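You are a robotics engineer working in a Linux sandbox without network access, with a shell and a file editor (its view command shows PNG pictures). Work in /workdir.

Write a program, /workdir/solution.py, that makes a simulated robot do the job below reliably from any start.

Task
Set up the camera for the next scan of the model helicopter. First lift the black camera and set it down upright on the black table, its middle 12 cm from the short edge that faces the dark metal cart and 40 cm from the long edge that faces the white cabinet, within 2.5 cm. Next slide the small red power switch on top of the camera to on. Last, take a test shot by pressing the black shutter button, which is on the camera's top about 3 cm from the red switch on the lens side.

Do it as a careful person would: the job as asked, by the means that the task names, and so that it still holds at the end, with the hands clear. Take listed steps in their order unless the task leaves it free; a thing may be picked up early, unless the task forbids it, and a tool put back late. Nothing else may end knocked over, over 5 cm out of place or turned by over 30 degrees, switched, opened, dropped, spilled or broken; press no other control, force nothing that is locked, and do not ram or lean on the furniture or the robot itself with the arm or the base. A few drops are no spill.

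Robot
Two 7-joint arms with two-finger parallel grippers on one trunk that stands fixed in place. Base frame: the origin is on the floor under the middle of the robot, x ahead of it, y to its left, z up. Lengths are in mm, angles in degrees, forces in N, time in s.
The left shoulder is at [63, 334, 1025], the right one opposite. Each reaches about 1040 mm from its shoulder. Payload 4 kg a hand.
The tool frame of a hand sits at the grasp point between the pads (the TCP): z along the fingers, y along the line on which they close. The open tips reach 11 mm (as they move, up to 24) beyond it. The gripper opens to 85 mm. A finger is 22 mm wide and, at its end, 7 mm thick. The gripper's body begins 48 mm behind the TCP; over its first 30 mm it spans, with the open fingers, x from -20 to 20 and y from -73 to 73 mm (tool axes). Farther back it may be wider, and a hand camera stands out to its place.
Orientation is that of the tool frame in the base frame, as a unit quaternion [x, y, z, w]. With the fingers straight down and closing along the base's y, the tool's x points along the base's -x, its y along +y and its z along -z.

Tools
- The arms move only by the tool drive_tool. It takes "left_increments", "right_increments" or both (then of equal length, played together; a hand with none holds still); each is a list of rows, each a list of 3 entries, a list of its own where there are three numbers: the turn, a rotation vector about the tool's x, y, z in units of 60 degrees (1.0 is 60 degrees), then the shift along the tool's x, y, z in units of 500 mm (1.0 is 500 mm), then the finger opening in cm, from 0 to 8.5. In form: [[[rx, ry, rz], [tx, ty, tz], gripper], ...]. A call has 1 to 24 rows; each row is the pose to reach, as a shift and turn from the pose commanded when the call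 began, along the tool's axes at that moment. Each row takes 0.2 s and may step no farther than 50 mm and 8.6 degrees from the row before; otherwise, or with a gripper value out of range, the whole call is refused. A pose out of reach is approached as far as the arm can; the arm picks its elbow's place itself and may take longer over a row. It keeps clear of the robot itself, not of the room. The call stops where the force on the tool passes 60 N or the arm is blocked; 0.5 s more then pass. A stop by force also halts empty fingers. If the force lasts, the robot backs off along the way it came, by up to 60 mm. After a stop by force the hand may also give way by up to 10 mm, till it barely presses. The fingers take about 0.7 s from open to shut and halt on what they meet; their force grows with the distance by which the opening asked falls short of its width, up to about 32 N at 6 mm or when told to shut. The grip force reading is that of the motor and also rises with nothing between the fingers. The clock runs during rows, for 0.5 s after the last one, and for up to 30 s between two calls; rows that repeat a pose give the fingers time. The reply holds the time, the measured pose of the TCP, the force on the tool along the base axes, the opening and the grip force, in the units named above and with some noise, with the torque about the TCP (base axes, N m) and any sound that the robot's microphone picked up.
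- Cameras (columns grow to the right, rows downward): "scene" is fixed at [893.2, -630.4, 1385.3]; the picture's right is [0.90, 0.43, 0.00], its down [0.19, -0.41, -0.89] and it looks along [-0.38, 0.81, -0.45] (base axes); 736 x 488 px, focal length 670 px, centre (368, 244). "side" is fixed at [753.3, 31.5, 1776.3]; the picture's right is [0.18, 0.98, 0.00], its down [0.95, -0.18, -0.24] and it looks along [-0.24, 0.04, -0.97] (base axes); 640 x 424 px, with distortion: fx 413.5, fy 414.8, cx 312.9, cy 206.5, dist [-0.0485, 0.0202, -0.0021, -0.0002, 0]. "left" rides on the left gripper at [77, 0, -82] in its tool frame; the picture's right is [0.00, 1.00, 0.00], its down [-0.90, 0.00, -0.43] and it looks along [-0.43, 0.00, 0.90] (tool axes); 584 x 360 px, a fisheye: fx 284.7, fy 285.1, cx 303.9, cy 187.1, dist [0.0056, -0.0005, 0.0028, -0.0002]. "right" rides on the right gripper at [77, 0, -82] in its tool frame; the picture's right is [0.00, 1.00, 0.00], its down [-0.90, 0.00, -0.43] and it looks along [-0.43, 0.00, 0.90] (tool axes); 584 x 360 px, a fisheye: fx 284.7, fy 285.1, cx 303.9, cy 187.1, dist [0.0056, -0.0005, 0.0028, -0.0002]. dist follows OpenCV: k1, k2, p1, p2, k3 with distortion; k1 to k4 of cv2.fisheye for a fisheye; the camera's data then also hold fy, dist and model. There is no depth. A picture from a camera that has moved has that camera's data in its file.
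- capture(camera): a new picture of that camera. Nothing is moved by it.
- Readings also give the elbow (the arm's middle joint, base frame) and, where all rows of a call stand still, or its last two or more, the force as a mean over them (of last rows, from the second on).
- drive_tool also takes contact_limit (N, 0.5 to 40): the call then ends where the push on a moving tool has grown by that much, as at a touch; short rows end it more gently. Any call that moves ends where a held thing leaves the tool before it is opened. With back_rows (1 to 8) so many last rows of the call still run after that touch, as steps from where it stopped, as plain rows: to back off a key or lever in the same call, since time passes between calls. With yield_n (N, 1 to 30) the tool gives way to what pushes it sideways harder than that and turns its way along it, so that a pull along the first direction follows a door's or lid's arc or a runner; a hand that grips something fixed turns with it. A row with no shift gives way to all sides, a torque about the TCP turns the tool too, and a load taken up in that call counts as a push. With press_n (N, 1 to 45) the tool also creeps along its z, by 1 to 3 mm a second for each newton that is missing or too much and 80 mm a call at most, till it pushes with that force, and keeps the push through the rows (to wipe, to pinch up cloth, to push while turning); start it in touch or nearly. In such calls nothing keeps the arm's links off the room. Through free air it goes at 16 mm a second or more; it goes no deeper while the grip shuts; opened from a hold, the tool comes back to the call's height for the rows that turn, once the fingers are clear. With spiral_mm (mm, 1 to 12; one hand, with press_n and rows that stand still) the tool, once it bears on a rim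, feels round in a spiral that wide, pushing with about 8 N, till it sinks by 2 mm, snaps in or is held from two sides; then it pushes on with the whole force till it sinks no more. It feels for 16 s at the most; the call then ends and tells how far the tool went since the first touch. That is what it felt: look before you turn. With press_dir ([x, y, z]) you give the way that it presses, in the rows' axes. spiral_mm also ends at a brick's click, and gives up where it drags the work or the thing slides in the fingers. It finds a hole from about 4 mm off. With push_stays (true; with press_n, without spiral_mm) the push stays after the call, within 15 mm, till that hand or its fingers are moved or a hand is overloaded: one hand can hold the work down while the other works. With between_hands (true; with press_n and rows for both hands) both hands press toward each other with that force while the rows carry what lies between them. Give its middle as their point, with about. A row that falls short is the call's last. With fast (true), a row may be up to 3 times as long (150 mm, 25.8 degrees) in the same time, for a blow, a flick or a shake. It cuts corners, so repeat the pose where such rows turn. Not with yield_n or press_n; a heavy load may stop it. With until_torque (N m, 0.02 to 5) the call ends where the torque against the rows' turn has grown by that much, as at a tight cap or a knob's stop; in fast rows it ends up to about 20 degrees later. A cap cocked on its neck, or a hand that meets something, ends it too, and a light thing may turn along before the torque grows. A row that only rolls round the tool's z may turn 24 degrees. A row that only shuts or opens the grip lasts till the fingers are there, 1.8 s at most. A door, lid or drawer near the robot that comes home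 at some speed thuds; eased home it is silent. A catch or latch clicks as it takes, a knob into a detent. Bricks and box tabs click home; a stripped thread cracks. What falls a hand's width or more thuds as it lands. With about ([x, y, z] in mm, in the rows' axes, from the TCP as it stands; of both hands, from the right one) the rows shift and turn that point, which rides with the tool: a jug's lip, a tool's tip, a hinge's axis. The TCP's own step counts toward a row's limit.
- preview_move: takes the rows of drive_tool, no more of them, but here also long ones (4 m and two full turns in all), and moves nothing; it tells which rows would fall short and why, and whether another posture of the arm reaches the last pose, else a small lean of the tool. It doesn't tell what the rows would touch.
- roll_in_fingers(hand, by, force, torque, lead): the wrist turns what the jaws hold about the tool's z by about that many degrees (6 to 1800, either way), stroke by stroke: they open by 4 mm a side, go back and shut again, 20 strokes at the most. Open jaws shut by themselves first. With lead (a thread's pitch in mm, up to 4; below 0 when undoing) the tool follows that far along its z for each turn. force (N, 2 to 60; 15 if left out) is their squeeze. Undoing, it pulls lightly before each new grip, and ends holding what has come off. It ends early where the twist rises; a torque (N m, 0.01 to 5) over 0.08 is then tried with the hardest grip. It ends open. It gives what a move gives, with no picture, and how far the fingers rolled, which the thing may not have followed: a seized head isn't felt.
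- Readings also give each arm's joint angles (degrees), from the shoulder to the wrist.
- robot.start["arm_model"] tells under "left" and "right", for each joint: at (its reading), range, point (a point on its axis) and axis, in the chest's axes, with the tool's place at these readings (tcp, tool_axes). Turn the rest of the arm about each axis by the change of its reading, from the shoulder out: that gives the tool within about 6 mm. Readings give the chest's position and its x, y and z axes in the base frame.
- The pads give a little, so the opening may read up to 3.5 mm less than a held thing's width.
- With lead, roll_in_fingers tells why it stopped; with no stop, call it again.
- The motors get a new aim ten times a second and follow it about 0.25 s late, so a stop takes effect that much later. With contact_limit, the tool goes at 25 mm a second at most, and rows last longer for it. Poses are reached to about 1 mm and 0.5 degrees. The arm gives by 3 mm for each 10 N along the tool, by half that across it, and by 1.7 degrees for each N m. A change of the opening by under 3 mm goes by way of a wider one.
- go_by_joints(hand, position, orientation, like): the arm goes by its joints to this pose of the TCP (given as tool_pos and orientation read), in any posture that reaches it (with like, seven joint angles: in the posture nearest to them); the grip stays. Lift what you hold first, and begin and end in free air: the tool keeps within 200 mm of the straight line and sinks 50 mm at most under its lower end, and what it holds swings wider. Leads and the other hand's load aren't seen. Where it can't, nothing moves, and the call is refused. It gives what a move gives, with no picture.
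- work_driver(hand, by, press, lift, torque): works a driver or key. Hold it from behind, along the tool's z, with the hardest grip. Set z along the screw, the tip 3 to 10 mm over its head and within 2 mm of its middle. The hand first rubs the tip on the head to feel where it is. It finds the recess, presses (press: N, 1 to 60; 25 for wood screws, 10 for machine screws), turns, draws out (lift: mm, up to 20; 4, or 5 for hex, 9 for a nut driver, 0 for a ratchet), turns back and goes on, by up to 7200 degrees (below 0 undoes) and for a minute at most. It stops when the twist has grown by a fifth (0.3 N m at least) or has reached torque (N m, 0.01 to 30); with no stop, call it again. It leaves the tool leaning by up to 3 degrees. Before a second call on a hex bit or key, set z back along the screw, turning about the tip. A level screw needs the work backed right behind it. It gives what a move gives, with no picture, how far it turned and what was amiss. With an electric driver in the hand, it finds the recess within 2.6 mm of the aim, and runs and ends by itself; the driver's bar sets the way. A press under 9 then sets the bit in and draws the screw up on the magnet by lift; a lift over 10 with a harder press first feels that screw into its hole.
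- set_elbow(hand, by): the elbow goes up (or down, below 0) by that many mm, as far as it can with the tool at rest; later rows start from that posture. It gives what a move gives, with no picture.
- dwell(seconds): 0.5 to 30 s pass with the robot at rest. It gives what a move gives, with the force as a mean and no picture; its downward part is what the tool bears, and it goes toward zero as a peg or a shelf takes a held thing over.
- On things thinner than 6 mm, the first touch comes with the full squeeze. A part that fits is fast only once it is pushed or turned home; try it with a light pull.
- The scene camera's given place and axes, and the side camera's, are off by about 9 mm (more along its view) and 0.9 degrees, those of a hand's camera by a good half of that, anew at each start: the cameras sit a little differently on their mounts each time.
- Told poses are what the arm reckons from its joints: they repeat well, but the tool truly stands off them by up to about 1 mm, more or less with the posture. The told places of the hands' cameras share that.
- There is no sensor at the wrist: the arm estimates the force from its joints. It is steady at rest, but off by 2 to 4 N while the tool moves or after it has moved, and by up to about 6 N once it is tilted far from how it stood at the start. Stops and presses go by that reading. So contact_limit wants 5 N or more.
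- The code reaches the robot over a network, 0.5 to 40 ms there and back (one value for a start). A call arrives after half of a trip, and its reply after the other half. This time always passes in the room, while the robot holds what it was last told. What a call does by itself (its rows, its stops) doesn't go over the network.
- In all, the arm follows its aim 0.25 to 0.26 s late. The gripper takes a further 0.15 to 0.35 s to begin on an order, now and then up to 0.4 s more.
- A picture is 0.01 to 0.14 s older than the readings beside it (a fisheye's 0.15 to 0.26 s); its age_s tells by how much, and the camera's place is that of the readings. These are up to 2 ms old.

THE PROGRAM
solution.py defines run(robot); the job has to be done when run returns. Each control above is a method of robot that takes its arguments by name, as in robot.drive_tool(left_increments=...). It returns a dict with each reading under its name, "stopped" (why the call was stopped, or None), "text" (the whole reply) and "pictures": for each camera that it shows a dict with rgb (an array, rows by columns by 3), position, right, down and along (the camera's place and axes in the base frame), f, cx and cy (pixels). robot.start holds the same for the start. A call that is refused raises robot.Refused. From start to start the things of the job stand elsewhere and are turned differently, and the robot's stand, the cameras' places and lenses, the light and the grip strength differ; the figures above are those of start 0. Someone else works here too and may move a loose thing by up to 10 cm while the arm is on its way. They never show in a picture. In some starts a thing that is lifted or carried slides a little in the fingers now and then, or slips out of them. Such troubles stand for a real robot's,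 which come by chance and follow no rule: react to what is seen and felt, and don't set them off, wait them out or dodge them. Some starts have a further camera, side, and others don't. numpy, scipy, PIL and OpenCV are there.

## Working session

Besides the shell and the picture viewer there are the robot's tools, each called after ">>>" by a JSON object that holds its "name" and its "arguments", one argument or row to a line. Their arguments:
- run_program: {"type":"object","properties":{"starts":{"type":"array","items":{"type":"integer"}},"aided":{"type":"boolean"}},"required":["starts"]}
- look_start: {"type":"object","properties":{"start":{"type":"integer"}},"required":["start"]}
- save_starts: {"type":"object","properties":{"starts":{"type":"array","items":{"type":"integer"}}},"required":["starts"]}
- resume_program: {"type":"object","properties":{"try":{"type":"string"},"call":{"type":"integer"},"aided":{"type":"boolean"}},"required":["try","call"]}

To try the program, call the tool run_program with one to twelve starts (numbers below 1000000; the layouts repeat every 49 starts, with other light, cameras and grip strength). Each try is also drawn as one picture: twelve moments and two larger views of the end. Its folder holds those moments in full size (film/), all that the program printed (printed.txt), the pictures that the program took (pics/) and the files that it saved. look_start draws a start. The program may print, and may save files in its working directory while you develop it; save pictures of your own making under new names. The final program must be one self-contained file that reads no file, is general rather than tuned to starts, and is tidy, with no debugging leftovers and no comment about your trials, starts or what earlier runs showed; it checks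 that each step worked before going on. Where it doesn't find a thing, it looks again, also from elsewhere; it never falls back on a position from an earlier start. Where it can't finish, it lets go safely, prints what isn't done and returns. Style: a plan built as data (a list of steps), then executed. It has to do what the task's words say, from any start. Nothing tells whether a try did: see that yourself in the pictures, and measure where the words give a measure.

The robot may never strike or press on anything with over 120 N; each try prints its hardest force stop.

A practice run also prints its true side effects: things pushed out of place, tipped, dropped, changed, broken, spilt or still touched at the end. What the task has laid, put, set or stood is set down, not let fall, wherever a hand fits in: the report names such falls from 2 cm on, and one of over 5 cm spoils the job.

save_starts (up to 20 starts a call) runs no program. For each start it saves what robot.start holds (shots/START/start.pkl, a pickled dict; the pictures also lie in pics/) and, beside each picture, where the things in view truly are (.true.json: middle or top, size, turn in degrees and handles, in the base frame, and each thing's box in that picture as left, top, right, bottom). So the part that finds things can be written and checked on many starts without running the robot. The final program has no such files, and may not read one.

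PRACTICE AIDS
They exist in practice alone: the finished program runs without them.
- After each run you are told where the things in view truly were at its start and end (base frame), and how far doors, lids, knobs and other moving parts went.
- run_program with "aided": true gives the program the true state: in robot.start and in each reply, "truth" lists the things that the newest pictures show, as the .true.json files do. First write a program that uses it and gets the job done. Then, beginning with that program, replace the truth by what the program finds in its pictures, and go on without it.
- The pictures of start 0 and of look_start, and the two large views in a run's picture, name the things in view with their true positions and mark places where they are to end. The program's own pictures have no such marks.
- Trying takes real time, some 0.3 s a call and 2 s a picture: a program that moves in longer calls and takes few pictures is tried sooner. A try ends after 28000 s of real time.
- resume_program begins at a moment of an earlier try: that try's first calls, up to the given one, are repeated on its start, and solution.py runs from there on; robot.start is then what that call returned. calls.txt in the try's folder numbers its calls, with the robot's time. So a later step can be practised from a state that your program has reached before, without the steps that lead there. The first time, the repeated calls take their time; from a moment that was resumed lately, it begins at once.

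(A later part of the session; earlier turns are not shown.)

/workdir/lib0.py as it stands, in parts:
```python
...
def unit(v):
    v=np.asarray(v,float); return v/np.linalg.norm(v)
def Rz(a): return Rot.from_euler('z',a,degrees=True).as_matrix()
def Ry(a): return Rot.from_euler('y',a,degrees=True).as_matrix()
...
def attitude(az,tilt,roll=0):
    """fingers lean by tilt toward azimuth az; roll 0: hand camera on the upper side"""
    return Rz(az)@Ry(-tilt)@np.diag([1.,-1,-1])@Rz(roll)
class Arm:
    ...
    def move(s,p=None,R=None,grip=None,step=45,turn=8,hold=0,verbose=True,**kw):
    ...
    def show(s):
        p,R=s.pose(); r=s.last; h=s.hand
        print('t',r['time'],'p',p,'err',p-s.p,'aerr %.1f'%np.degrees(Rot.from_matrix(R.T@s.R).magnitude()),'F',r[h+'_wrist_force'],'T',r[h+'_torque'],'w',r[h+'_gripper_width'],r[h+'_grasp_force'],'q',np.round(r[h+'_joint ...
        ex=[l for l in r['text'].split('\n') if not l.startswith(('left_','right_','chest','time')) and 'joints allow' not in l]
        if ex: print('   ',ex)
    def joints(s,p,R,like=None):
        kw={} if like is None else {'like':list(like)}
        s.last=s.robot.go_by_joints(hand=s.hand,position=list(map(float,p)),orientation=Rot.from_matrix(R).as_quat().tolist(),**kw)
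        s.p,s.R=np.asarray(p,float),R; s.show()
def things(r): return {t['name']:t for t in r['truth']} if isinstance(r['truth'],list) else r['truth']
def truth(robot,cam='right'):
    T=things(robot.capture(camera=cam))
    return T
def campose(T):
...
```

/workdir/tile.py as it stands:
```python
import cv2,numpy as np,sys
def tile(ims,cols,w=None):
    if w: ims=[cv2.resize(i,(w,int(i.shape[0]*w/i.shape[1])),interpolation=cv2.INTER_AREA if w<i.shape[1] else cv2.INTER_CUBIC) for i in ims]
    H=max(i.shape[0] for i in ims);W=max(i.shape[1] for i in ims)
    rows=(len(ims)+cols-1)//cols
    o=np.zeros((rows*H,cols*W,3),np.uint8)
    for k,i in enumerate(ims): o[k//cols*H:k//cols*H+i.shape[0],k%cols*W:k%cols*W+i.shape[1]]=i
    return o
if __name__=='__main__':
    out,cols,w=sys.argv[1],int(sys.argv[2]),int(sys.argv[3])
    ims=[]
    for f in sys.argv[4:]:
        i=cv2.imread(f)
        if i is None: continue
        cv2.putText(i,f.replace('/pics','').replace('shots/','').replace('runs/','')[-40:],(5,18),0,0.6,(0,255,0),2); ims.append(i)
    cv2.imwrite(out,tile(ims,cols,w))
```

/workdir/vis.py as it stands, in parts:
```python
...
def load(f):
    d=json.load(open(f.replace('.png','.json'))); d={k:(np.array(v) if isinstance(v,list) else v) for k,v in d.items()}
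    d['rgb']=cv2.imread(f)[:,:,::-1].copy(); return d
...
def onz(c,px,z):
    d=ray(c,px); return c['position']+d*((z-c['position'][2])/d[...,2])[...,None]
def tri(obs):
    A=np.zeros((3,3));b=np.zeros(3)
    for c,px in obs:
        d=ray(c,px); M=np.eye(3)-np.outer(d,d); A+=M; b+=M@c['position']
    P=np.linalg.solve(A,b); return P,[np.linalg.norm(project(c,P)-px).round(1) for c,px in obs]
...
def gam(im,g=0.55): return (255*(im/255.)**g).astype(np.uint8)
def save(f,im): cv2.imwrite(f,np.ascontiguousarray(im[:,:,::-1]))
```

```bash
cd /workdir; cat > kin.py <<'E'
import numpy as np, pickle
from scipy.spatial.transform import Rotation as Rot
from lib0 import attitude,Rz,Ry,Rx
np.set_printoptions(precision=1, suppress=True, linewidth=200)
d0=pickle.load(open('shots/0/start.pkl','rb'))
M=d0['arm_model']['right']; CH=np.array([0,0.1,1024.9])
AT=np.array(M['at']);PT=np.array(M['point'])+CH;AX=np.array(M['axis']);AX/=np.linalg.norm(AX,axis=1)[:,None];TCP=np.array(M['tcp'])+CH;TA=np.array(M['tool_axes']).T
def fk(q):
    R=np.eye(3);t=np.zeros(3);P=[];A=[]
    for i in range(7):
        p=R@PT[i]+t;a=R@AX[i];P.append(p);A.append(a)
        r=Rot.from_rotvec(a*np.radians(q[i]-AT[i])).as_matrix()
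        R=r@R;t=r@(t-p)+p
    return R@TCP+t,R@TA,np.array(P),np.array(A)
def jac(q):
    p,R,P,A=fk(q); return p,R,np.vstack([np.cross(A,p-P).T/1000,A.T])
def torques(q,load=0,off=(0,0,0),mg=1.15):
    p,R,P,A=fk(q); S,E,W=P[1],P[3],P[5]
    pts=[(1,1.1636,S+(E-S)*.237),(2,1.1636,S+(E-S)*.78),(3,.93,E+(W-E)*.24),(4,.678,E+(W-E)*.866),(5,.678,W+(p-W)*.147),(6,.5,W+(p-W)*.438),(6,mg,W+(p-W)*.72),(6,load,p+np.array(off))]
    return np.array([sum(m*9.81*np.dot(np.cross(c-P[j],[0,0,-1]),A[j])/1000 for k,m,c in pts if k>=j) for j in range(7)])
def track(q,p1,R1,w=np.ones(7),n=40):
    q=np.array(q,float); p0,R0,_=jac(q); rv=Rot.from_matrix(R1@R0.T).as_rotvec()
    for k in range(1,n+1):
        pt=p0+(p1-p0)*k/n; Rt=Rot.from_rotvec(rv*k/n).as_matrix()@R0
        for _ in range(2):
            p,R,J=jac(q); e=np.r_[(pt-p)/1000,Rot.from_matrix(Rt@R.T).as_rotvec()]
            q+=np.degrees(w*(np.linalg.pinv(J*w)@e))
    return q
if __name__=='__main__':
    for q,f in (([34,57.4,29,67,102,-37,-103],.95),([35,59,30,65,103,-37,-106],.95),([35,61,30,65,102,-37,-106],.75),([36,65,34,54,108,-41,-119],.65),([32.6,71.2,38.1,39.6,111.5,-47.4,-128.6],.45)):
        print(fk(q)[0],torques(q,f,(25,0,-40)))
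    for qa,qb in (([56,35,31,123,49,-31,-46],[32,56,28,69,101,-37,-100]),([76,34,39,129,28,-26,-43],[56,35,31,123,49,-31,-46]),([22,16,-3,72,1,92,-25],[51,23,-3,91,27,53,-68]),([-39,11,-85,94,30,68,-52],[-3,34,-58,73,67,62,-62]),([-3,34,-58,73,67,62,-62],[8,32,-38,109,133,64,-135]),([-32,46,-62,82,166,-31,-115],[-43,35,-67,101,148,-24,-102])):
        p,R,_,_=fk(qb); print(qb,track(qa,p,R))
E
python3 kin.py
```

```text
[787.7  41.  878.8] [ 0.  35.5 -3.7 13.7  2.6 -1.2 -0.1]
[790.1  50.6 869.9] [ 0.  35.8 -3.9 13.6  2.5 -1.4 -0.1]
[786.3  49.5 843.6] [ 0.  34.3 -3.8 12.4  2.2 -1.2 -0.1]
[807.4  77.3 852.1] [ 0.  35.  -3.9 12.1  2.1 -1.8 -0.1]
[841.3  73.6 845.4] [ 0.  34.9 -3.1 11.   1.8 -2.  -0.1]
[32, 56, 28, 69, 101, -37, -100] [ 32.2  56.1  28.4  69.  100.7 -37.2 -99.9]
[56, 35, 31, 123, 49, -31, -46] [ 56.1  35.   31.1 123.   49.1 -31.1 -46.1]
[51, 23, -3, 91, 27, 53, -68] [ 51.  23.  -3.  91.  27.  53. -68.]
[-3, 34, -58, 73, 67, 62, -62] [ -2.9  33.9 -57.7  73.   66.8  61.9 -61.9]
[8, 32, -38, 109, 133, 64, -135] [   4.6   33.8  -43.6  108.9  133.5   66.5 -132.5]
[-43, 35, -67, 101, 148, -24, -102] [ -44.9   38.6  -72.8  101.   161.3  -21.8 -113.4]
```

```bash
cd /workdir; ls; cat > an1.py <<'E'
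from kin import *
S=np.array([60,-330,1025.]);L1,L2,L3=420.9,314.4,309.6
def srs(p,R,sw):
    W=p-L3*R[:,2]; d=np.linalg.norm(W-S); n=(W-S)/d
    if d>L1+L2-1: return None
    a=(L1**2-L2**2+d*d)/(2*d); r=np.sqrt(L1**2-a*a)
    up=np.array([0,0,1.])-n*n[2]; up/=np.linalg.norm(up); rt=np.cross(n,up)
    s=np.radians(sw); E=S+a*n+r*(np.cos(s)*up+np.sin(s)*rt)
    return E,W
def tau(p,R,E,W,load,com):
    c=1.1636*(2*S+(E-S)*1.017)+.93*(E+(W-E)*.24)+.678*(E+(W-E)*.866)+.678*(W+(p-W)*.147)+.5*(W+(p-W)*.438)+1.15*(W+(p-W)*.72)+load*com
    m=2.3272+.93+1.356+1.65+load; h=(E-S)[:2]/np.linalg.norm((E-S)[:2])
    return 9.81*((c-m*S)[:2]@h)/1000
if __name__=='__main__':
  for g in ((886,70),(886,20),(836,20)):
    print(g)
    for th in (45,55,65,75,85):
        row=[]
        for al in (25,35,45,55,65):
            yaw=al-90; R=attitude(al,th); o=np.array([*g,780.]); p=o+Rz(yaw)@[-34,-25,85]; com=o+Rz(yaw)@[-18,5,45]
            t=[]
            for sw in (0,60,90,110):
                r=srs(p,R,sw); t.append(np.nan if r is None else tau(p,R,*r,.95,com))
            row.append('/'.join('%4.1f'%x for x in t))
        print(th,'  '.join(row))
E
python3 an1.py
```

```text
e1.py
e2.py
e3.py
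e4.py
kin.py
lib0.py
m1.py
m2.py
m3.py
pics
runs
shots
solution.py
start0
tab.py
tile.py
v
vis.py
(886, 70)
45 39.3/38.5/38.3/38.6  39.1/37.8/37.6/37.9  39.1/37.7/37.5/37.7  39.4/38.1/37.9/38.1  40.0/39.2/39.1/39.3
55 38.5/37.0/36.7/36.9  38.3/36.3/35.8/36.1  38.3/36.0/35.5/35.8  38.7/36.4/36.0/36.2  39.3/37.6/37.3/37.5
65 38.0/36.1/35.5/35.6  37.8/35.2/34.5/34.6  37.9/34.9/34.1/34.3  38.2/35.3/34.5/34.7  38.8/36.5/35.9/36.1
75 37.9/35.7/34.7/34.6  37.7/34.7/33.6/33.6  37.7/34.3/33.2/33.2  38.0/34.7/33.6/33.7  38.6/35.9/35.1/35.2
85 37.9/35.6/34.4/34.1  37.7/34.7/33.2/32.9  37.8/34.2/32.8/32.6  38.1/34.6/33.3/33.1  38.6/35.8/34.9/34.8
(886, 20)
45 38.2/36.9/36.7/37.0  38.0/36.3/36.1/36.4  38.1/36.3/36.0/36.3  38.5/36.8/36.5/36.8  39.1/38.0/37.8/38.0
55 37.4/35.5/35.0/35.3  37.3/34.8/34.3/34.6  37.4/34.6/34.1/34.5  37.8/35.2/34.7/35.0  38.5/36.5/36.1/36.3
65 37.0/34.6/33.8/34.0  36.9/33.8/32.9/33.1  37.0/33.6/32.7/32.9  37.4/34.1/33.3/33.5  38.1/35.4/34.8/35.0
75 36.9/34.2/33.1/33.0  36.7/33.3/32.1/32.0  36.9/33.0/31.8/31.8  37.2/33.5/32.4/32.4  37.9/34.9/34.1/34.1
85 37.0/34.2/32.7/32.3  36.8/33.3/31.7/31.3  36.9/33.0/31.4/31.1  37.3/33.4/32.1/31.9  37.9/34.9/33.8/33.8
(836, 20)
45 35.9/34.1/33.9/34.3  35.7/33.4/33.1/33.6  35.8/33.1/32.8/33.3  36.1/33.4/33.1/33.5  36.7/34.3/34.0/34.3
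55 35.2/32.9/32.4/32.7  35.1/32.0/31.4/31.8  35.2/31.6/31.0/31.4  35.5/31.9/31.3/31.7  36.1/32.9/32.3/32.7
65 34.9/32.2/31.3/31.4  34.7/31.2/30.2/30.4  34.8/30.7/29.7/29.9  35.2/31.0/30.0/30.2  35.8/32.0/31.1/31.3
75 34.8/31.9/30.6/30.4  34.7/30.8/29.4/29.2  34.8/30.3/28.8/28.7  35.1/30.5/29.1/29.0  35.7/31.5/30.4/30.4
85 35.0/31.9/30.2/29.7  34.9/30.8/29.0/28.4  34.9/30.3/28.4/27.9  35.2/30.5/28.7/28.4  35.8/31.5/30.1/29.9
```

```bash
cd /workdir; cat >> lib0.py <<'E'
SH=np.array([60,-330,1025.]);L1,L2,L3=420.9,314.4,309.6
def srs(p,R,sw):
    W=p-L3*R[:,2]; d=np.linalg.norm(W-SH); n=(W-SH)/d
    if d>L1+L2-1: return None
    a=(L1**2-L2**2+d*d)/(2*d); r=np.sqrt(L1**2-a*a)
    up=np.array([0,0,1.])-n*n[2]; up/=np.linalg.norm(up); rt=np.cross(n,up)
    s=np.radians(sw); E=SH+a*n+r*(np.cos(s)*up+np.sin(s)*rt)
    return E,W
def ik(p,R,sw,flip=1,phi=0):
    E,W=srs(p,R,sw); a=(E-SH)/L1; f=(W-E)/L2; D=np.degrees
    q1,q2=D(np.arctan2(a[1],a[0])),D(np.arccos(a[2])); R2=Rz(q1)@Ry(q2); g=R2.T@f
    q3,q4=-D(np.arctan2(g[1],g[0])),D(np.arccos(g[2])); m=(R2@Rz(-q3)@Ry(q4)).T@R@Rz(-phi)
    q6=flip*D(np.arccos(m[2,2])); q5=-D(np.arctan2(flip*m[1,2],flip*m[0,2])); q7=-D(np.arctan2(flip*m[2,1],-flip*m[2,0]))
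    return np.array([q1,q2,q3,q4,q5,q6,q7])
E
python3 - <<'E'
from kin import *
from lib0 import *
q=np.array([32,56,28,69,101,-37,-100.]); p,R,P,A=fk(q)
Rq=Rz(q[0])@Ry(q[1])@Rz(-q[2])@Ry(q[3])@Rz(-q[4])@Ry(q[5])@Rz(-q[6]); print(np.round(Rq.T@R,3).tolist())
print(fk(np.zeros(7))[0],fk(np.zeros(7))[2])
E
cat > m4.py <<'E'
from vis import *
from tile import tile
import glob
ims=[]
for s in (2,5,16,10):
    c=load(f'shots/{s}/pics/000_scene.png'); ims.append(c['rgb'])
    for t in json.load(open(f'shots/{s}/pics/000_scene.true.json'))['things']:
        if t['name']=='black table': print(s,np.array(t['top'])-[417.5,985,0])
    ims[-1]=gam(ims[-1],0.7)
save('v/a.png',tile(ims,2))
E
python3 m4.py
```

```text
[[-1.0, -0.0, -0.0], [0.0, -1.0, -0.0], [-0.0, -0.0, 1.0]]
[  60.  -328.6 2069.5] [[  60.  -329.9  896.5]
 [  60.1 -335.3 1024.9]
 [  60.  -341.7 1235.2]
 [  60.  -335.2 1445.6]
 [  60.  -328.9 1654. ]
 [  60.  -328.7 1760. ]
 [  60.  -328.6 1927.4]]
2 [400.5 -50.  750. ]
5 [ 399.5 -100.   750. ]
16 [ 400.5 -100.   750. ]
10 [ 450.5 -100.   750. ]
```

View /workdir/v/a.png

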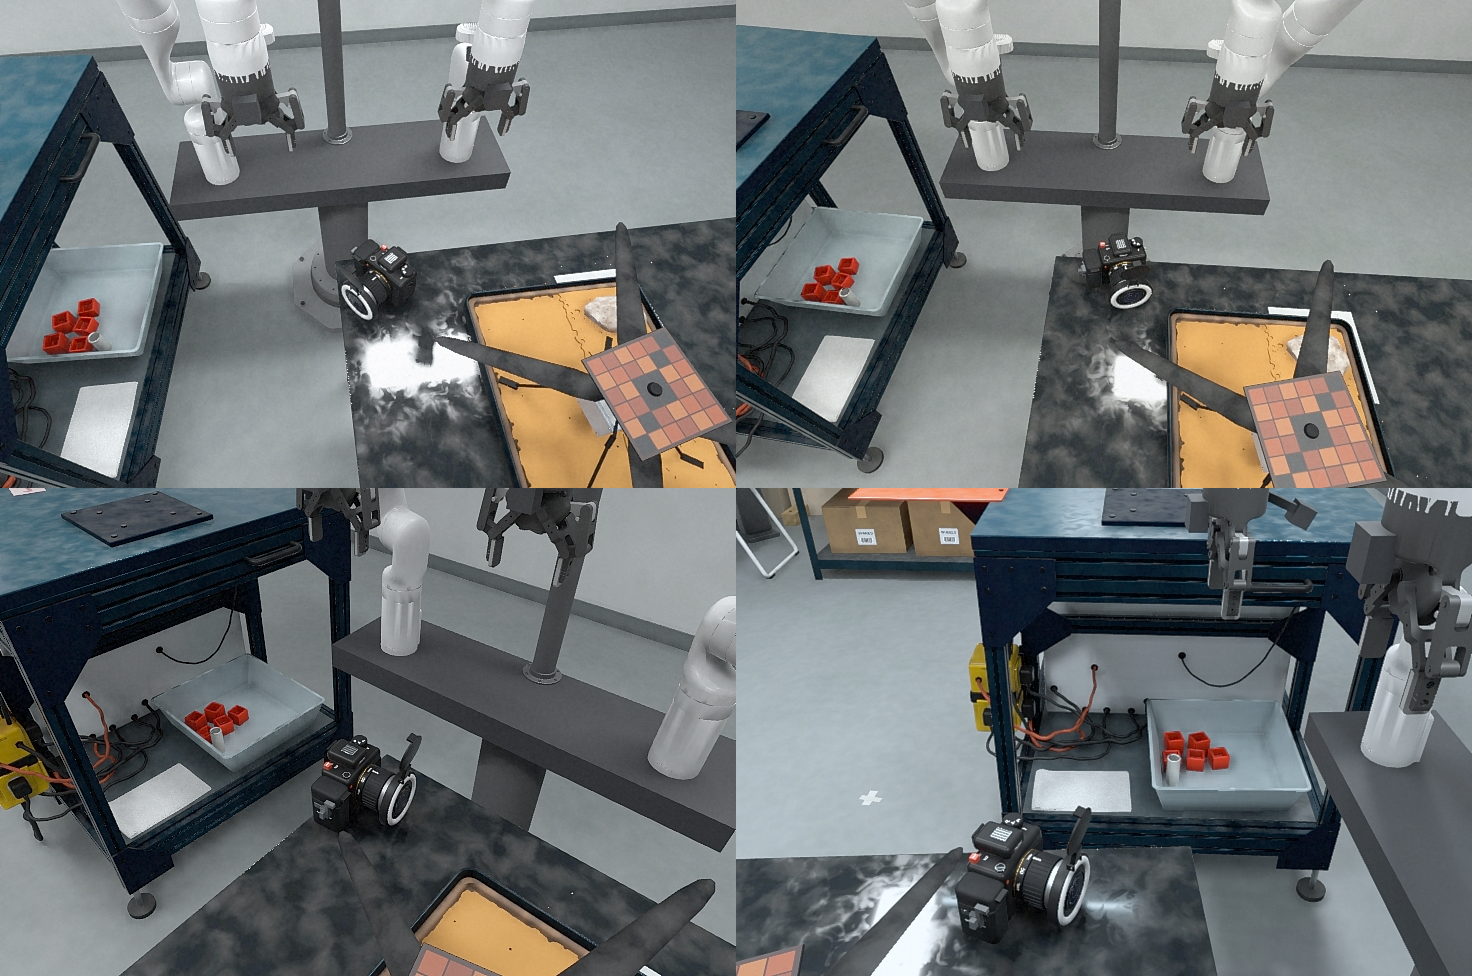

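```bash
cd /workdir; python3 - <<'E'
from vis import *
def L(s,off):
    c=load(f'shots/{s}/pics/000_scene.png'); c['position']=c['position']-[*off,0]; return c
c2,c5,c16,c10=L(2,(400,-50)),L(5,(400,-100)),L(16,(400,-100)),L(10,(450,-100))
print('rear top corner',tri([(c2,[92,57]),(c5,[878-736,36])]))
print('front foot',tri([(c5,[870-736,461]),(c16,[143,907-488])]))
print('rear foot',tri([(c2,[200,282]),(c5,[959-736,261]),(c10,[1310-736,890-488])]))
for z in (900,950,1000): print(z,onz(c10,[973-736,536-488],z),onz(c10,[1200-736,536-488],z),onz(c16,[0,600-488],z),onz(c16,[290,507-488],z))
print('beam',tri([(c2,[509,173]),(c5,[1269-736,201])]),tri([(c2,[170,207]),(c5,[940-736,184]),(c16,[332,652-488])]))
E
sed -i 's/def ik(p,R,sw,flip=1,phi=0)/def ik(p,R,sw,flip=1,phi=180)/' lib0.py
cat > e5.py <<'E'
def run(robot):
    T=things(robot.start); o,yaw=campose(T); print(o,yaw)
    l=Arm(robot,'left'); l.move([300,420,1200],verbose=False); a=Arm(robot,'right')
    def tcp(th,v,h,u=-36,tip=20):
        R=attitude(yaw+90,th); return o+Rz(yaw)@[u,v,h]-R[:,2]*tip,R
    p,R=tcp(70,-60,200); q=ik(p,R,60); print(q); a.joints(p,R,q); a.move(grip=78)
    for name,th,v,h,u in (('hump',70,24,100,-39),('hump',70,14,104,-39),('hump',50,20,98,-39),('grip',70,-42,40,-31),('grip',70,-28,36,-32),('lid',70,-44,76,-30),('F3',50,-12,76,-34),('F3',45,-12,76,-34),('F3',30,-16,76,-34)):
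        p,R=tcp(th,v,h,u); back=p-R[:,2]*75
        a.move(back,R,grip=78,verbose=False); a.move(p-R[:,2]*45,verbose=False); a.move(p,step=15,contact_limit=8,verbose=False)
        print(name,th,v,h,'stopped',a.last['stopped'] and (a.p-p))
        a.move(grip=0,verbose=False); o2,y2=campose(truth(robot)); print('   width',a.last['right_gripper_width'],'centre u',(Rz(-y2)@(a.p-o2))[0].round(1),'dyaw',round(y2-yaw,1),np.round(a.last['right_joint angles']))
        o,yaw=o2,y2
        a.move(grip=78,verbose=False); a.move(back,verbose=False)
E
cat lib0.py e5.py > solution.py
```

```text
rear top corner (array([-662.7, -609.1,  931. ]), [np.float64(2.7), np.float64(2.5)])
front foot (array([ 339.9, -628.2,   31.1]), [np.float64(1.8), np.float64(1.9)])
rear foot (array([-484.1, -558.4,   -1.8]), [np.float64(3.2), np.float64(3.2), np.float64(6.3)])
900 [ 431.2 -913.9  900. ] [-130.8 -896.   900. ] [ 283.6 -895.6  900. ] [-584.9 -873.5  900. ]
950 [ 407.1 -768.2  950. ] [-105.2 -751.9  950. ] [ 313.6 -773.2  950. ] [-477.2 -753.1  950. ]
1000 [ 382.9 -622.4 1000. ] [ -79.5 -607.7 1000. ] [ 343.5 -650.9 1000. ] [-369.6 -632.7 1000. ]
beam (array([-676. ,  764.5,  279.1]), [np.float64(0.4), np.float64(0.4)]) (array([-279.1, -406.6,  696.4]), [np.float64(9.2), np.float64(10.7), np.float64(2.6)])
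```

>>> {"name": "run_program", "arguments": {
  "starts": [20],
  "aided": true
}}

```text
start 20: the program ran to its end; ended at 92 s after 66 calls; force stops 0; side effects: none; picture: runs/010_start20/film.png
truly, at the start (base frame, mm): camera middle [642.0, 37.0, 804.0], turned 30.0 degrees; black table top [818.0, 885.0, 750.0], turned -90.0 degrees; camera power switch middle [596.0, 72.0, 843.0], slid to 0.0 (shut 0.0, open 10.0); shutter button middle [615.0, 42.0, 839.0], slid to -0.0 (shut 0.0, open 2.0); battery lid middle [583.0, 35.0, 827.0], turned to -0.0 degrees (shut 0.0, open 110.0); battery lid latch middle [566.0, 17.0, 806.0], slid to 0.0 (shut 0.0, open 14.0); lens flap middle [691.0, -21.0, 900.0], turned to 170.0 degrees (shut 0.0, open 170.0)
truly, at the end (base frame, mm): camera middle [641.0, 42.0, 804.0], turned 27.0 degrees; black table top [818.0, 885.0, 750.0], turned -90.0 degrees; camera power switch middle [597.0, 79.0, 843.0], slid to 0.0 (shut 0.0, open 10.0); shutter button middle [615.0, 48.0, 839.0], slid to -0.0 (shut 0.0, open 2.0); battery lid middle [582.0, 43.0, 827.0], turned to 0.5 degrees (shut 0.0, open 110.0); battery lid latch middle [565.0, 26.0, 806.0], slid to 0.0 (shut 0.0, open 14.0); lens flap middle [688.0, -19.0, 899.0], turned to 169.8 degrees (shut 0.0, open 170.0); mode dial middle [670.0, 103.0, 844.0], turned to 0.0 degrees (shut 0.0, open 120.0); zoom ring middle [665.0, 26.0, 800.0], turned to 0.0 degrees (shut 0.0, open 70.0); lower rotor middle [841.0, 337.0, 913.0], turned to -0.0 degrees (shut 0.0, open 360.0); model helicopter middle [835.0, 340.0, 886.0], turned -78.0 degrees; upper rotor middle [845.0, 335.0, 944.0], turned to 0.0 degrees (shut 0.0, open 360.0); wooden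 board middle [807.0, 356.0, 768.0], turned -91.0 degrees; black tray middle [807.0, 356.0, 772.0], turned -91.0 degrees; rotor switch middle [860.0, 350.0, 885.0], slid to 0.0 (shut 0.0, open 12.0); large rock middle [637.0, 458.0, 800.0], turned -110.0 degrees
truly, parts that move: camera power switch slides from 0 (shut) to 10 (open) mm: 0 at the start, 0 to 0 on the way, 0 at the end; shutter button slides from 0 (shut) to 2 (open) mm: -0 at the start, -0 to -0 on the way, -0 at the end; battery lid turns from 0 (shut) to 110 (open) degrees: -0 at the start, -0 to 0.6 on the way, 0.5 at the end; battery lid latch slides from 0 (shut) to 14 (open) mm: 0 at the start, 0 to 0.6 on the way, 0 at the end; lens flap turns from 0 (shut) to 170 (open) degrees: 170 at the start, 169.8 to 170 on the way, 169.8 at the end; mode dial turns from 0 (shut) to 120 (open) degrees: 0 at the start, 0 to 0 on the way, 0 at the end; zoom ring turns from 0 (shut) to 70 (open) degrees: 0 at the start, 0 to 0 on the way, 0 at the end; upper rotor turns from 0 (shut) to 360 (open) degrees: 0 at the start, 0 to 0 on the way, 0 at the end
[641.6  37.1 750. ] -60.13601172896983
[  -4.3   63.6  -73.9  129.8  150.8   79.6 -116.6]
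t 16.4 p [555.3  28.8 957. ] err [-0.1 -0.3  0.2] aerr 0.2 F [-1.1, 1.3, -1.0] T [0.09, -0.42, -0.5] w 85.3 0.1 q [  -3.   66.  -73.  128.  152.   80. -116.] el [ 440. -362. 1204.] stop None []
t 17.3 p [555.3  28.8 956.9] err [-0.1 -0.3  0.1] aerr 0.2 F [-1.0, 0.8, -1.6] T [0.11, -0.55, -0.38] w 78.0 0.1 q [  -3.   66.  -73.  128.  152.   80. -116.] el [ 440. -362. 1204.] stop None []
hump 70 24 100 stopped None
   width 55.9 centre u -38.9 dyaw 0.2 [   1.   79.  -63.  112.  166.   72. -116.]
hump 70 14 104 stopped None
   width 55.9 centre u -39.0 dyaw 0.0 [   1.   79.  -63.  114.  166.   74. -116.]
hump 50 20 98 stopped None
   width 55.9 centre u -39.2 dyaw 0.1 [  1.  69. -70. 102. 129.  57. -94.]
grip 70 -42 40 stopped None
   width 55.9 centre u -29.1 dyaw -1.1 [   4.   81.  -50.  122.  175.   84. -129.]
grip 70 -28 36 stopped None
   width 62.1 centre u -32.2 dyaw 0.1 [   5.   82.  -50.  119.  174.   83. -129.]
lid 70 -44 76 stopped None
   width 63.2 centre u -25.8 dyaw -1.2 [   3.   78.  -54.  124.  170.   84. -127.]
F3 50 -12 76 stopped None
   width 61.6 centre u -32.8 dyaw -0.6 [   2.   68.  -64.  108.  133.   60. -105.]
F3 45 -12 76 stopped None
   width 61.6 centre u -33.3 dyaw -0.2 [  3.  66. -65. 104. 122.  56. -98.]
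F3 30 -16 76 stopped None
   width 58.1 centre u -34.2 dyaw -0.1 [  5.  65. -69.  89.  93.  58. -70.]
```

```bash
cd /workdir; cat > an2.py <<'E'
from kin import *
from lib0 import *
def swivel(q):
    p,R,P,A=fk(q); n=unit(P[5]-SH); up=unit(np.array([0,0,1.])-n*n[2]); e=P[3]-SH
    return np.degrees(np.arctan2(e@np.cross(n,up),e@up))
def g(o,yaw,th,lift):
    R=attitude(yaw+90,th); return np.array([*o,750.+lift])+Rz(yaw)@[-39,22,100]-R[:,2]*20,R
for c in ((450,-50),(350,-100),(400,-150)):
  c=np.array(c)
  for th in (70,):
    for sw in (50,70,90):
      for flip in (1,-1):
        st=(c+(250,75)) 
        q=ik(*g(st,-50,th,0),sw,flip); out=[q]
        for o,y in ((st,-50),(c+(420,75),-45),(c+(436,120),-45)):
            q=track(q,*g(o,y,th,35),n=12); out.append(q)
        print(c,th,sw,flip,out[0].round(),out[-1].round(),'sw %.0f'%swivel(q),'tau %.1f'%torques(q,.95,(20,0,-50))[1])
E
python3 an2.py
```

```text
[450 -50] 70 50 1 [  -6.   71.  -53.  107.  178.   47. -126.] [   1.   78.  -54.   60.  182.    6. -125.] sw 53 tau 36.5
[450 -50] 70 50 -1 [ -6.  71. -53. 107.  -2. -47.  54.] [  1.  78. -54.  60.   2.  -6.  55.] sw 54 tau 36.5
[450 -50] 70 70 1 [ -13.   83.  -70.  107.  170.   49. -101.] [ -0.  80. -59.  59. 158.   6. -96.] sw 59 tau 36.3
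[450 -50] 70 70 -1 [-13.  83. -70. 107. -10. -49.  79.] [ -0.  80. -59.  59. -22.  -6.  84.] sw 59 tau 36.3
[450 -50] 70 90 1 [-16.  96. -85. 107. 165.  53. -79.] [ -2.  84. -67.  59. 134.   9. -64.] sw 68 tau 36.0
[450 -50] 70 90 -1 [-16.  96. -85. 107. -15. -53. 101.] [ -2.  84. -68.  59. -46. -10. 116.] sw 68 tau 35.9
[ 350 -100] 70 50 1 [ -10.   70.  -53.  128. -179.   65. -127.] [  -9.   72.  -55.   89. -175.   23. -128.] sw 52 tau 29.8
[ 350 -100] 70 50 -1 [-10.  70. -53. 128.   1. -65.  53.] [ -9.  72. -55.  89.   5. -23.  53.] sw 52 tau 29.8
[ 350 -100] 70 70 1 [ -17.   83.  -69.  128.  175.   66. -105.] [ -13.   79.  -67.   88.  168.   24. -100.] sw 66 tau 29.1
[ 350 -100] 70 70 -1 [-17.  83. -69. 128.  -5. -66.  75.] [-13.  79. -67.  89. -12. -24.  81.] sw 66 tau 29.1
[ 350 -100] 70 90 1 [-21.  97. -82. 128. 170.  68. -84.] [-16.  89. -81.  88. 153.  29. -72.] sw 82 tau 28.5
[ 350 -100] 70 90 -1 [-21.  97. -82. 128. -10. -68.  96.] [-16.  89. -81.  88. -27. -29. 108.] sw 82 tau 28.5
[ 400 -150] 70 50 1 [ -20.   70.  -53.  123. -173.   52. -127.] [ -15.   75.  -58.   81. -167.   13. -130.] sw 56 tau 31.0
[ 400 -150] 70 50 -1 [-20.  70. -53. 123.   7. -52.  53.] [-15.  75. -58.  81.  13. -13.  50.] sw 56 tau 31.0
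[ 400 -150] 70 70 1 [ -27.   83.  -69.  123.  176.   51. -102.] [ -17.   79.  -66.   80.  169.   13. -100.] sw 65 tau 30.5
[ 400 -150] 70 70 -1 [-27.  83. -69. 123.  -4. -51.  78.] [-17.  80. -66.  80. -11. -13.  80.] sw 65 tau 30.5
[ 400 -150] 70 90 1 [-31.  97. -83. 123. 166.  54. -78.] [-19.  85. -75.  80. 147.  16. -68.] sw 76 tau 30.1
[ 400 -150] 70 90 -1 [-31.  97. -83. 123. -14. -54. 102.] [-19.  85. -76.  80. -33. -16. 112.] sw 76 tau 30.1
```

```bash
cd /workdir; cat > an3.py <<'E'
from kin import *
from lib0 import *
for goal in ((886,70),(878,65),(886,20)):
  print(goal)
  for th in (65,70,75,80,85):
    row=[]
    for al in (30,40,50,60):
        yaw=al-90; R=attitude(al,th); p=np.array([*goal,770.])+Rz(yaw)@[-39,14,100]-R[:,2]*20
        t=[]
        for sw in (70,90,105):
            q=ik(p,R,sw,-1); 
            for _ in range(2): q=track(q,p,R,n=1)
            t.append('%4.1f(%2d)'%(torques(q,.95,Rz(yaw)@[21,10,-55])[1],-q[5]))
        row.append('/'.join(t))
    print(th,'  '.join(row))
E
python3 an3.py
```

```text
(886, 70)
65 36.7(32)/36.5(39)/36.6(45)  36.0(20)/35.8(29)/36.0(36)  35.9(12)/35.8(22)/35.9(30)  36.6(22)/36.5(28)/36.6(34)
70 36.3(32)/36.0(38)/36.1(42)  35.5(18)/35.3(25)/35.4(31)  35.5( 4)/35.2(16)/35.3(24)  36.1(18)/35.9(22)/36.0(28)
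75 36.0(34)/35.6(37)/35.6(39)  35.2(19)/34.8(23)/34.9(27)  35.1( 3)/34.7(10)/34.8(17)  35.8(16)/35.5(18)/35.6(23)
80 35.8(36)/35.3(36)/35.3(37)  35.0(22)/34.5(21)/34.5(23)  34.9( 9)/34.4( 4)/34.5(11)  35.6(18)/35.3(16)/35.3(19)
85 35.8(39)/35.2(37)/35.0(35)  35.0(26)/34.4(21)/34.3(19)  34.9(16)/34.3( 5)/34.3( 4)  35.6(22)/35.2(17)/35.1(18)
(878, 65)
65 36.1(33)/35.9(41)/36.0(46)  35.4(21)/35.2(30)/35.3(37)  35.3(12)/35.1(23)/35.2(31)  35.9(21)/35.7(27)/35.9(33)
70 35.7(34)/35.4(39)/35.5(43)  34.9(20)/34.6(27)/34.7(32)  34.8( 6)/34.5(16)/34.6(24)  35.5(16)/35.2(21)/35.3(27)
75 35.4(35)/35.0(38)/35.0(41)  34.6(21)/34.2(24)/34.2(28)  34.5( 4)/34.1(11)/34.1(18)  35.1(15)/34.8(16)/34.9(22)
80 35.2(38)/34.7(38)/34.6(38)  34.4(23)/33.9(22)/33.9(24)  34.3(10)/33.8( 5)/33.8(12)  35.0(17)/34.5(14)/34.6(18)
85 35.2(41)/34.6(38)/34.4(36)  34.4(27)/33.7(23)/33.6(21)  34.3(17)/33.6( 6)/33.6( 5)  34.9(21)/34.4(15)/34.4(16)
(886, 20)
65 35.1(31)/34.9(39)/35.1(45)  34.5(18)/34.3(28)/34.5(36)  34.6(11)/34.4(22)/34.6(31)  35.4(23)/35.2(29)/35.4(35)
70 34.7(32)/34.4(37)/34.5(42)  34.1(17)/33.8(25)/33.9(31)  34.1( 4)/33.8(15)/33.9(24)  35.0(19)/34.7(24)/34.8(30)
75 34.4(33)/34.0(36)/34.0(39)  33.8(18)/33.3(21)/33.4(26)  33.8( 2)/33.4( 9)/33.4(18)  34.7(18)/34.3(20)/34.4(25)
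80 34.3(36)/33.7(36)/33.6(36)  33.6(21)/33.0(20)/33.0(22)  33.6( 9)/33.1( 3)/33.1(11)  34.5(20)/34.1(18)/34.1(21)
85 34.2(39)/33.6(36)/33.4(34)  33.6(25)/32.9(20)/32.7(18)  33.6(16)/33.0( 4)/32.9( 4)  34.5(24)/34.0(19)/34.0(20)
```

```bash
cd /workdir; cat > an4.py <<'E'
from an1 import *
Mi=np.diag([1,-1,1.])
for goal in ((886,70),(886,20),(836,20),(836,-30)):
  print(goal)
  for th in (55,65,75,85):
    row=[]
    for al in (0,10,20,30,40):
        yaw=al-90; R=attitude(al,th); p=np.array([*goal,770.])+Rz(yaw)@[-39,14,100]-R[:,2]*20; com=p+Rz(yaw)@[21,10,-55]
        t=[]
        for sw in (-60,-90):
            r=srs(Mi@p,Mi@R,sw); t.append(np.nan if r is None else tau(Mi@p,Mi@R,*r,.95,Mi@com))
        row.append('/'.join('%4.1f'%x for x in t))
    print(th,'  '.join(row))
E
python3 an4.py
cat > e6.py <<'E'
def run(robot):
    T=things(robot.start); o,yaw=campose(T); print(o,yaw); corner=np.array(T['black table']['top'])-[417.5,985,0]
    l=Arm(robot,'left'); r=Rz(45); s=np.array([60,330,0]); l.move(s+r@(l.p-s),r@l.R); a=Arm(robot,'right')
    th=77
    def tcp(o,yaw,lift=0,v=16,h=100.5,u=-39,tip=20):
        R=attitude(yaw+90,th); return o+Rz(yaw)@[u,v,h+lift]-R[:,2]*tip,R
    p,R=tcp(o,yaw); hi=p-R[:,2]*80+[0,0,120]; a.joints(hi,R,ik(hi,R,50,-1)); 
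    pre=p-R[:,2]*70+[0,0,20]; a.joints(pre,R,ik(pre,R,85,-1)); a.move(grip=74)
    a.move(p-R[:,2]*40); a.move(p,step=15,contact_limit=8); a.move(grip=0)
    a.move(*tcp(o,yaw,15),step=8); print(truth(robot)['camera'])
    a.move(*tcp(corner+[250,75,0],-60,15),step=15,turn=3)
    a.move(*tcp(corner+[300,70,0],-48,35),step=15,turn=3); print(truth(robot)['camera'])
    def dw(t=2):
        a.last=robot.dwell(seconds=t); a.show()
    for x,y in ((380,70),(420,80),(430,100),(436,120),(450,125),(465,130)):
        p,R=tcp(corner+[x,y,0],-48,35); a.joints(p,R,ik(p,R,92,-1)); dw(); print(truth(robot)['camera'])
        if x==436: robot.capture(camera='scene'); robot.capture(camera='side')
E
cat lib0.py e6.py > solution.py
```

```text
(886, 70)
55 33.8/33.3  33.8/33.3  34.4/33.9  35.7/35.3  37.8/37.7
65 32.6/31.8  32.6/31.8  33.3/32.5  34.7/34.1  37.0/36.7
75 32.1/30.9  32.0/30.8  32.7/31.6  34.2/33.4  36.6/36.3
85 32.1/30.4  32.0/30.4  32.6/31.3  34.2/33.2  36.7/36.3
(886, 20)
55 34.8/34.4  35.0/34.6  35.9/35.6  37.6/37.4   nan/ nan
65 33.6/32.8  33.8/33.1  34.8/34.2  36.6/36.2   nan/ nan
75 33.0/31.8  33.2/32.1  34.2/33.3  36.1/35.5   nan/ nan
85 32.9/31.4  33.1/31.7  34.1/33.0  36.1/35.4   nan/ nan
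(836, 20)
55 31.7/31.2  31.9/31.4  32.7/32.2  34.1/33.7  36.3/36.1
65 30.7/29.8  30.8/29.9  31.7/30.9  33.3/32.7  35.7/35.3
75 30.2/28.8  30.3/29.0  31.2/30.1  32.9/32.0  35.5/35.0
85 30.2/28.4  30.3/28.6  31.2/29.7  32.9/31.9  35.6/35.1
(836, -30)
55 33.0/32.5  33.4/32.9  34.5/34.1  36.3/36.0   nan/ nan
65 31.9/31.0  32.3/31.5  33.5/32.8  35.5/35.0   nan/ nan
75 31.3/30.1  31.8/30.6  33.0/32.0  35.1/34.5   nan/ nan
85 31.3/29.6  31.7/30.2  33.0/31.8  35.1/34.4   nan/ nan
```

>>> {"name": "run_program", "arguments": {
  "starts": [1],
  "aided": true
}}

```text
start 1: the program ran to its end; ended at 49 s after 32 calls; force stops 0; side effects: camera is still touched; picture: runs/011_start1/film.png
truly, at the start (base frame, mm): camera middle [702.0, 90.0, 804.0], turned 11.0 degrees; black table top [868.0, 935.0, 750.0], turned -90.0 degrees; camera power switch middle [670.0, 138.0, 843.0], slid to 0.0 (shut 0.0, open 10.0); shutter button middle [678.0, 103.0, 839.0], slid to -0.0 (shut 0.0, open 2.0); lens flap middle [730.0, 19.0, 900.0], turned to 170.0 degrees (shut 0.0, open 170.0); battery lid latch middle [624.0, 96.0, 806.0], slid to 0.0 (shut 0.0, open 14.0); battery lid middle [646.0, 107.0, 827.0], turned to -0.0 degrees (shut 0.0, open 110.0)
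truly, at the end (base frame, mm): camera middle [908.0, 81.0, 805.0], turned 42.0 degrees; black table top [868.0, 935.0, 750.0], turned -90.0 degrees; camera power switch middle [857.0, 105.0, 845.0], slid to 0.0 (shut 0.0, open 10.0); shutter button middle [882.0, 79.0, 841.0], slid to -0.0 (shut 0.0, open 2.0); battery lid middle [852.0, 66.0, 829.0], turned to -0.0 degrees (shut 0.0, open 110.0); mode dial middle [923.0, 147.0, 845.0], turned to 0.0 degrees (shut 0.0, open 120.0); zoom ring middle [935.0, 71.0, 800.0], turned to 0.0 degrees (shut 0.0, open 70.0); battery lid latch middle [838.0, 46.0, 808.0], slid to -0.0 (shut 0.0, open 14.0); lens flap middle [972.0, 33.0, 898.0], turned to 169.9 degrees (shut 0.0, open 170.0); model helicopter middle [885.0, 390.0, 886.0], turned -78.0 degrees; lower rotor middle [891.0, 387.0, 913.0], turned to -0.0 degrees (shut 0.0, open 360.0); upper rotor middle [895.0, 385.0, 944.0], turned to 0.0 degrees (shut 0.0, open 360.0); rotor switch middle [910.0, 400.0, 885.0], slid to 0.0 (shut 0.0, open 12.0); wooden board middle [857.0, 406.0, 768.0], turned -91.0 degrees; black tray middle [857.0, 406.0, 772.0], turned -91.0 degrees
truly, parts that move: camera power switch slides from 0 (shut) to 10 (open) mm: 0 at the start, 0 to 0 on the way, 0 at the end; shutter button slides from 0 (shut) to 2 (open) mm: -0 at the start, -0 to -0 on the way, -0 at the end; lens flap turns from 0 (shut) to 170 (open) degrees: 170 at the start, 169.9 to 170 on the way, 169.9 at the end; battery lid latch slides from 0 (shut) to 14 (open) mm: 0 at the start, 0 to 0 on the way, -0 at the end; battery lid turns from 0 (shut) to 110 (open) degrees: -0 at the start, -0 to -0 on the way, -0 at the end; mode dial turns from 0 (shut) to 120 (open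) degrees: 0 at the start, 0 to 0 on the way, 0 at the end; zoom ring turns from 0 (shut) to 70 (open) degrees: 0 at the start, 0 to 0 on the way, 0 at the end; upper rotor turns from 0 (shut) to 360 (open) degrees: 0 at the start, 0 to 0 on the way, 0 at the end
0.53, 0.12, -0.5] w 55.9 40.8 q [-11.  96. -86.  72. -16. -21. 108.] el [ 469. -420.  987.] stop None []
t 33.7 p [841.7  57.  889.8] err [-0.1  0.4 -0.2] aerr 0.2 F [-2.7, 0.8, -11.5] T [0.51, 0.15, -0.65] w 55.9 40.2 q [-11.  96. -86.  72. -16. -21. 108.] el [ 469. -421.  987.] stop None []
{'name': 'camera', 'centre': [871.0, 30.0, 839.0], 'size': [140.0, 134.0, 108.0], 'yaw': 42.0, 'tilt': 0, 'foot_top_z': [785.0, 893.0]}
t 35.4 p [851.5  76.8 889.9] err [-0.3  0.2 -0.1] aerr 0.1 F [-0.7, 0.0, -11.2] T [0.41, 0.16, -0.47] w 55.9 41.0 q [ -8.  96. -85.  68. -17. -20. 107.] el [ 474. -398.  991.] stop None []
t 37.9 p [851.6  76.8 890.2] err [-0.2  0.2  0.2] aerr 0.1 F [-1.5, -0.3, -11.3] T [0.4, 0.05, -0.51] w 55.9 40.8 q [ -8.  96. -85.  68. -17. -20. 107.] el [ 474. -398.  991.] stop None []
{'name': 'camera', 'centre': [881.0, 50.0, 839.0], 'size': [140.0, 134.0, 108.0], 'yaw': 42.0, 'tilt': 0, 'foot_top_z': [785.0, 893.0]}
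t 39.3 p [857.6  96.8 890.7] err [-0.2  0.2  0.7] aerr 0.1 F [-2.7, -0.9, -11.4] T [0.35, 0.02, -0.48] w 55.9 40.6 q [ -5.  99. -93.  65. -24. -21. 122.] el [ 474. -376.  963.] stop None []
t 41.8 p [857.7  96.8 890.3] err [-0.1  0.2  0.3] aerr 0.1 F [-1.8, -0.5, -11.8] T [0.35, 0.03, -0.48] w 55.9 40.6 q [ -5.  99. -93.  64. -24. -21. 122.] el [ 474. -376.  963.] stop None []
{'name': 'camera', 'centre': [887.0, 70.0, 839.0], 'size': [140.0, 134.0, 108.0], 'yaw': 42.0, 'tilt': 0, 'foot_top_z': [785.0, 893.0]}
t 42.9 p [870.5 101.8 880.5] err [-1.3  0.2 -9.5] aerr 0.6 F [-1.8, -0.9, -10.7] T [0.38, 0.05, -0.46] w 55.9 40.9 q [ -3.  99. -91.  60. -26. -18. 122.] el [ 476. -363.  967.] stop None []
t 45.4 p [870.2 101.7 879.7] err [ -1.6   0.1 -10.3] aerr 0.8 F [-2.9, -1.1, -11.9] T [0.55, -0.14, -0.53] w 55.9 40.3 q [ -3.  99. -91.  60. -26. -18. 122.] el [ 476. -363.  967.] stop None []
{'name': 'camera', 'centre': [898.0, 75.0, 828.0], 'size': [140.0, 134.0, 108.0], 'yaw': 42.0, 'tilt': 1, 'foot_top_z': [773.0, 884.0]}
t 46.4 p [881.  106.7 857.2] err [ -5.8   0.1 -32.8] aerr 2.0 F [-1.2, -0.1, -9.2] T [0.5, 0.05, -0.34] w 55.9 40.6 q [ -1. 100. -90.  55. -29. -15. 123.] el [ 475. -349.  959.] stop None []
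t 48.9 p [881.  106.8 857.4] err [ -5.8   0.2 -32.6] aerr 2.0 F [-1.4, -0.6, -9.5] T [0.27, -0.02, -0.33] w 55.9 40.9 q [ -1. 100. -89.  55. -29. -15. 123.] el [ 476. -349.  961.] stop None []
{'name': 'camera', 'centre': [908.0, 81.0, 805.0], 'size': [140.0, 134.0, 108.0], 'yaw': 42.0, 'tilt': 2, 'foot_top_z': [748.0, 862.0]}
```

```bash
cd /workdir; cat runs/011_start1/calls.txt | tr '\n' ';'; echo; head -12 runs/011_start1/printed.txt | cut -c1-220; cat > e7.py <<'E'
def run(robot):
    a=Arm(robot,'right'); a.grip=0
    a.move(a.p-[0,0,28],step=10); a.move(a.p-[0,0,12],step=2,contact_limit=6)
    a.move(grip=74); a.move(a.p-a.R[:,2]*45+[0,0,15],step=15)
    T=truth(robot); o,yaw=campose(T); print(o,yaw)
    R=attitude(yaw+90,60)
    def edge(u,v,h): return o+Rz(yaw)@[u,v,h]-24*R[:,2]+11*R[:,0]
    a.move(edge(-69,-30,125),R); a.move(grip=0); robot.capture(camera='right')
    a.move(edge(-69,-22,90.5),step=8,contact_limit=6); robot.capture(camera='right')
    for u in np.arange(-66,-51,2):
        a.move(edge(u,-22,90.5),hold=2); T=truth(robot); print(u,T['camera power switch']['now'],T['camera']['centre'],a.last.get('right_mean force'))
    a.move(edge(-60,-22,90.5)); a.move(edge(-60,-24,106)); a.move(edge(-17,-24,106)); a.move(edge(-17,-22,96)); robot.capture(camera='right')
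    for h in np.arange(93,84,-1):
        a.move(edge(-17,-22,h),hold=2); T=truth(robot); print(h,T['shutter button']['now'],a.last.get('right_mean force'))
    a.move(edge(-17,-24,110)); a.move(edge(-17,-70,140)); T=truth(robot)
E
cat lib0.py e7.py > solution.py
```

```text
1 1.9 s drive_tool;2 11.7 s go_by_joints;3 13.8 s go_by_joints;4 14.9 s drive_tool;5 15.7 s drive_tool;6 17.8 s drive_tool;7 19.4 s drive_tool;8 21.1 s drive_tool;9 21.1 s capture;10 23.9 s drive_tool;11 25.4 s drive_tool;12 25.4 s capture;13 27.4 s go_by_joints;14 30.0 s dwell;15 30.0 s capture;16 31.2 s go_by_joints;17 33.7 s dwell;18 33.7 s capture;19 35.4 s go_by_joints;20 37.9 s dwell;21 37.9 s capture;22 39.3 s go_by_joints;23 41.8 s dwell;24 41.9 s capture;25 41.9 s capture;26 41.9 s capture;27 42.9 s go_by_joints;28 45.4 s dwell;29 45.4 s capture;30 46.4 s go_by_joints;31 48.9 s dwell;32 48.9 s capture;
[701.9  90.1 750. ] -79.07705623779086
t 1.9 p [ 370.9  411.4 1176.3] err [ 0.4  0.4 -0.6] aerr 0.2 F [0.9, -0.2, -1.3] T [0.17, -0.02, -0.11] w 85.1 0.1 q [ -6.   1.  10.  82.  -0.  98. 150.] el [  69.  336. 1445.] stop None []
t 11.7 p [614.6 113.2 993. ] err [0.1 0.2 0. ] aerr 0.1 F [-2.6, 0.1, -1.8] T [0.28, -0.27, -0.26] w 85.1 0.1 q [ 23.  61. -57. 102. -42. -88.  55.] el [ 398. -194. 1235.] stop None []
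t 13.8 p [624.4 114.9 890.5] err [ 0.3  0.1 -0.2] aerr 0.3 F [-0.9, -0.8, -2.9] T [0.34, -0.38, -0.1] w 85.1 0.0 q [  17.   91.  -77.  100.  -14. -102.   73.] el [ 466. -219. 1026.] stop None []
t 14.9 p [624.4 114.8 890.5] err [ 0.3 -0.  -0.2] aerr 0.3 F [-1.3, -1.0, -3.0] T [0.36, -0.36, -0.08] w 74.1 0.0 q [  17.   91.  -77.  100.  -14. -102.   73.] el [ 466. -219. 1026.] stop None []
t 15.7 p [652.9 120.2 863.7] err [ 0.1 -0.2 -0.3] aerr 0.3 F [-2.2, 0.0, -2.4] T [0.15, -0.29, -0.26] w 74.5 0.0 q [ 16.  92. -74.  94. -12. -96.  72.] el [ 466. -220. 1013.] stop None []
t 17.8 p [691.4 127.7 854.9] err [ 0.3 -0.1 -0.1] aerr 0.3 F [-1.7, -0.9, -2.6] T [0.28, -0.35, -0.28] w 74.1 0.1 q [ 16.  93. -73.  87. -11. -89.  73.] el [ 467. -224. 1008.] stop None []
t 19.4 p [691.2 128.  855. ] err [0.1 0.2 0. ] aerr 0.3 F [-1.0, -2.2, -2.7] T [-0.02, -0.1, 0.03] w 55.9 41.0 q [ 16.  93. -73.  87. -11. -89.  73.] el [ 467. -223. 1009.] stop None []
t 21.1 p [690.9 128.5 869.7] err [-0.2  0.7 -0.3] aerr 0.3 F [-0.6, -0.3, -12.9] T [0.41, -0.31, -0.25] w 55.9 40.4 q [ 16.  92. -75.  88. -12. -89.  74.] el [ 468. -225. 1016.] stop None []
{'name': 'camera', 'centre': [702.0, 91.0, 818.0], 'size': [140.0, 134.0, 108.0], 'yaw': 11.0, 'tilt': 1, 'foot_top_z': [763.0, 873.0]}
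t 23.9 p [678.5  57.7 869.9] err [ 0.5  0.7 -0.1] aerr 0.2 F [-2.7, -0.7, -12.0] T [0.66, 0.01, -0.44] w 55.9 40.7 q [ -6.  89. -70. 107.  -2. -68.  74.] el [ 477. -387. 1038.] stop None []
t 25.4 p [722.1  46.8 889.5] err [ 0.3  0.2 -0.5] aerr 0.3 F [-2.1, -0.6, -11.4] T [0.37, 0.17, -0.42] w 55.9 40.4 q [-15.  86. -71.  99.   2. -40.  75.] el [ 462. -451. 1059.] stop None []
```

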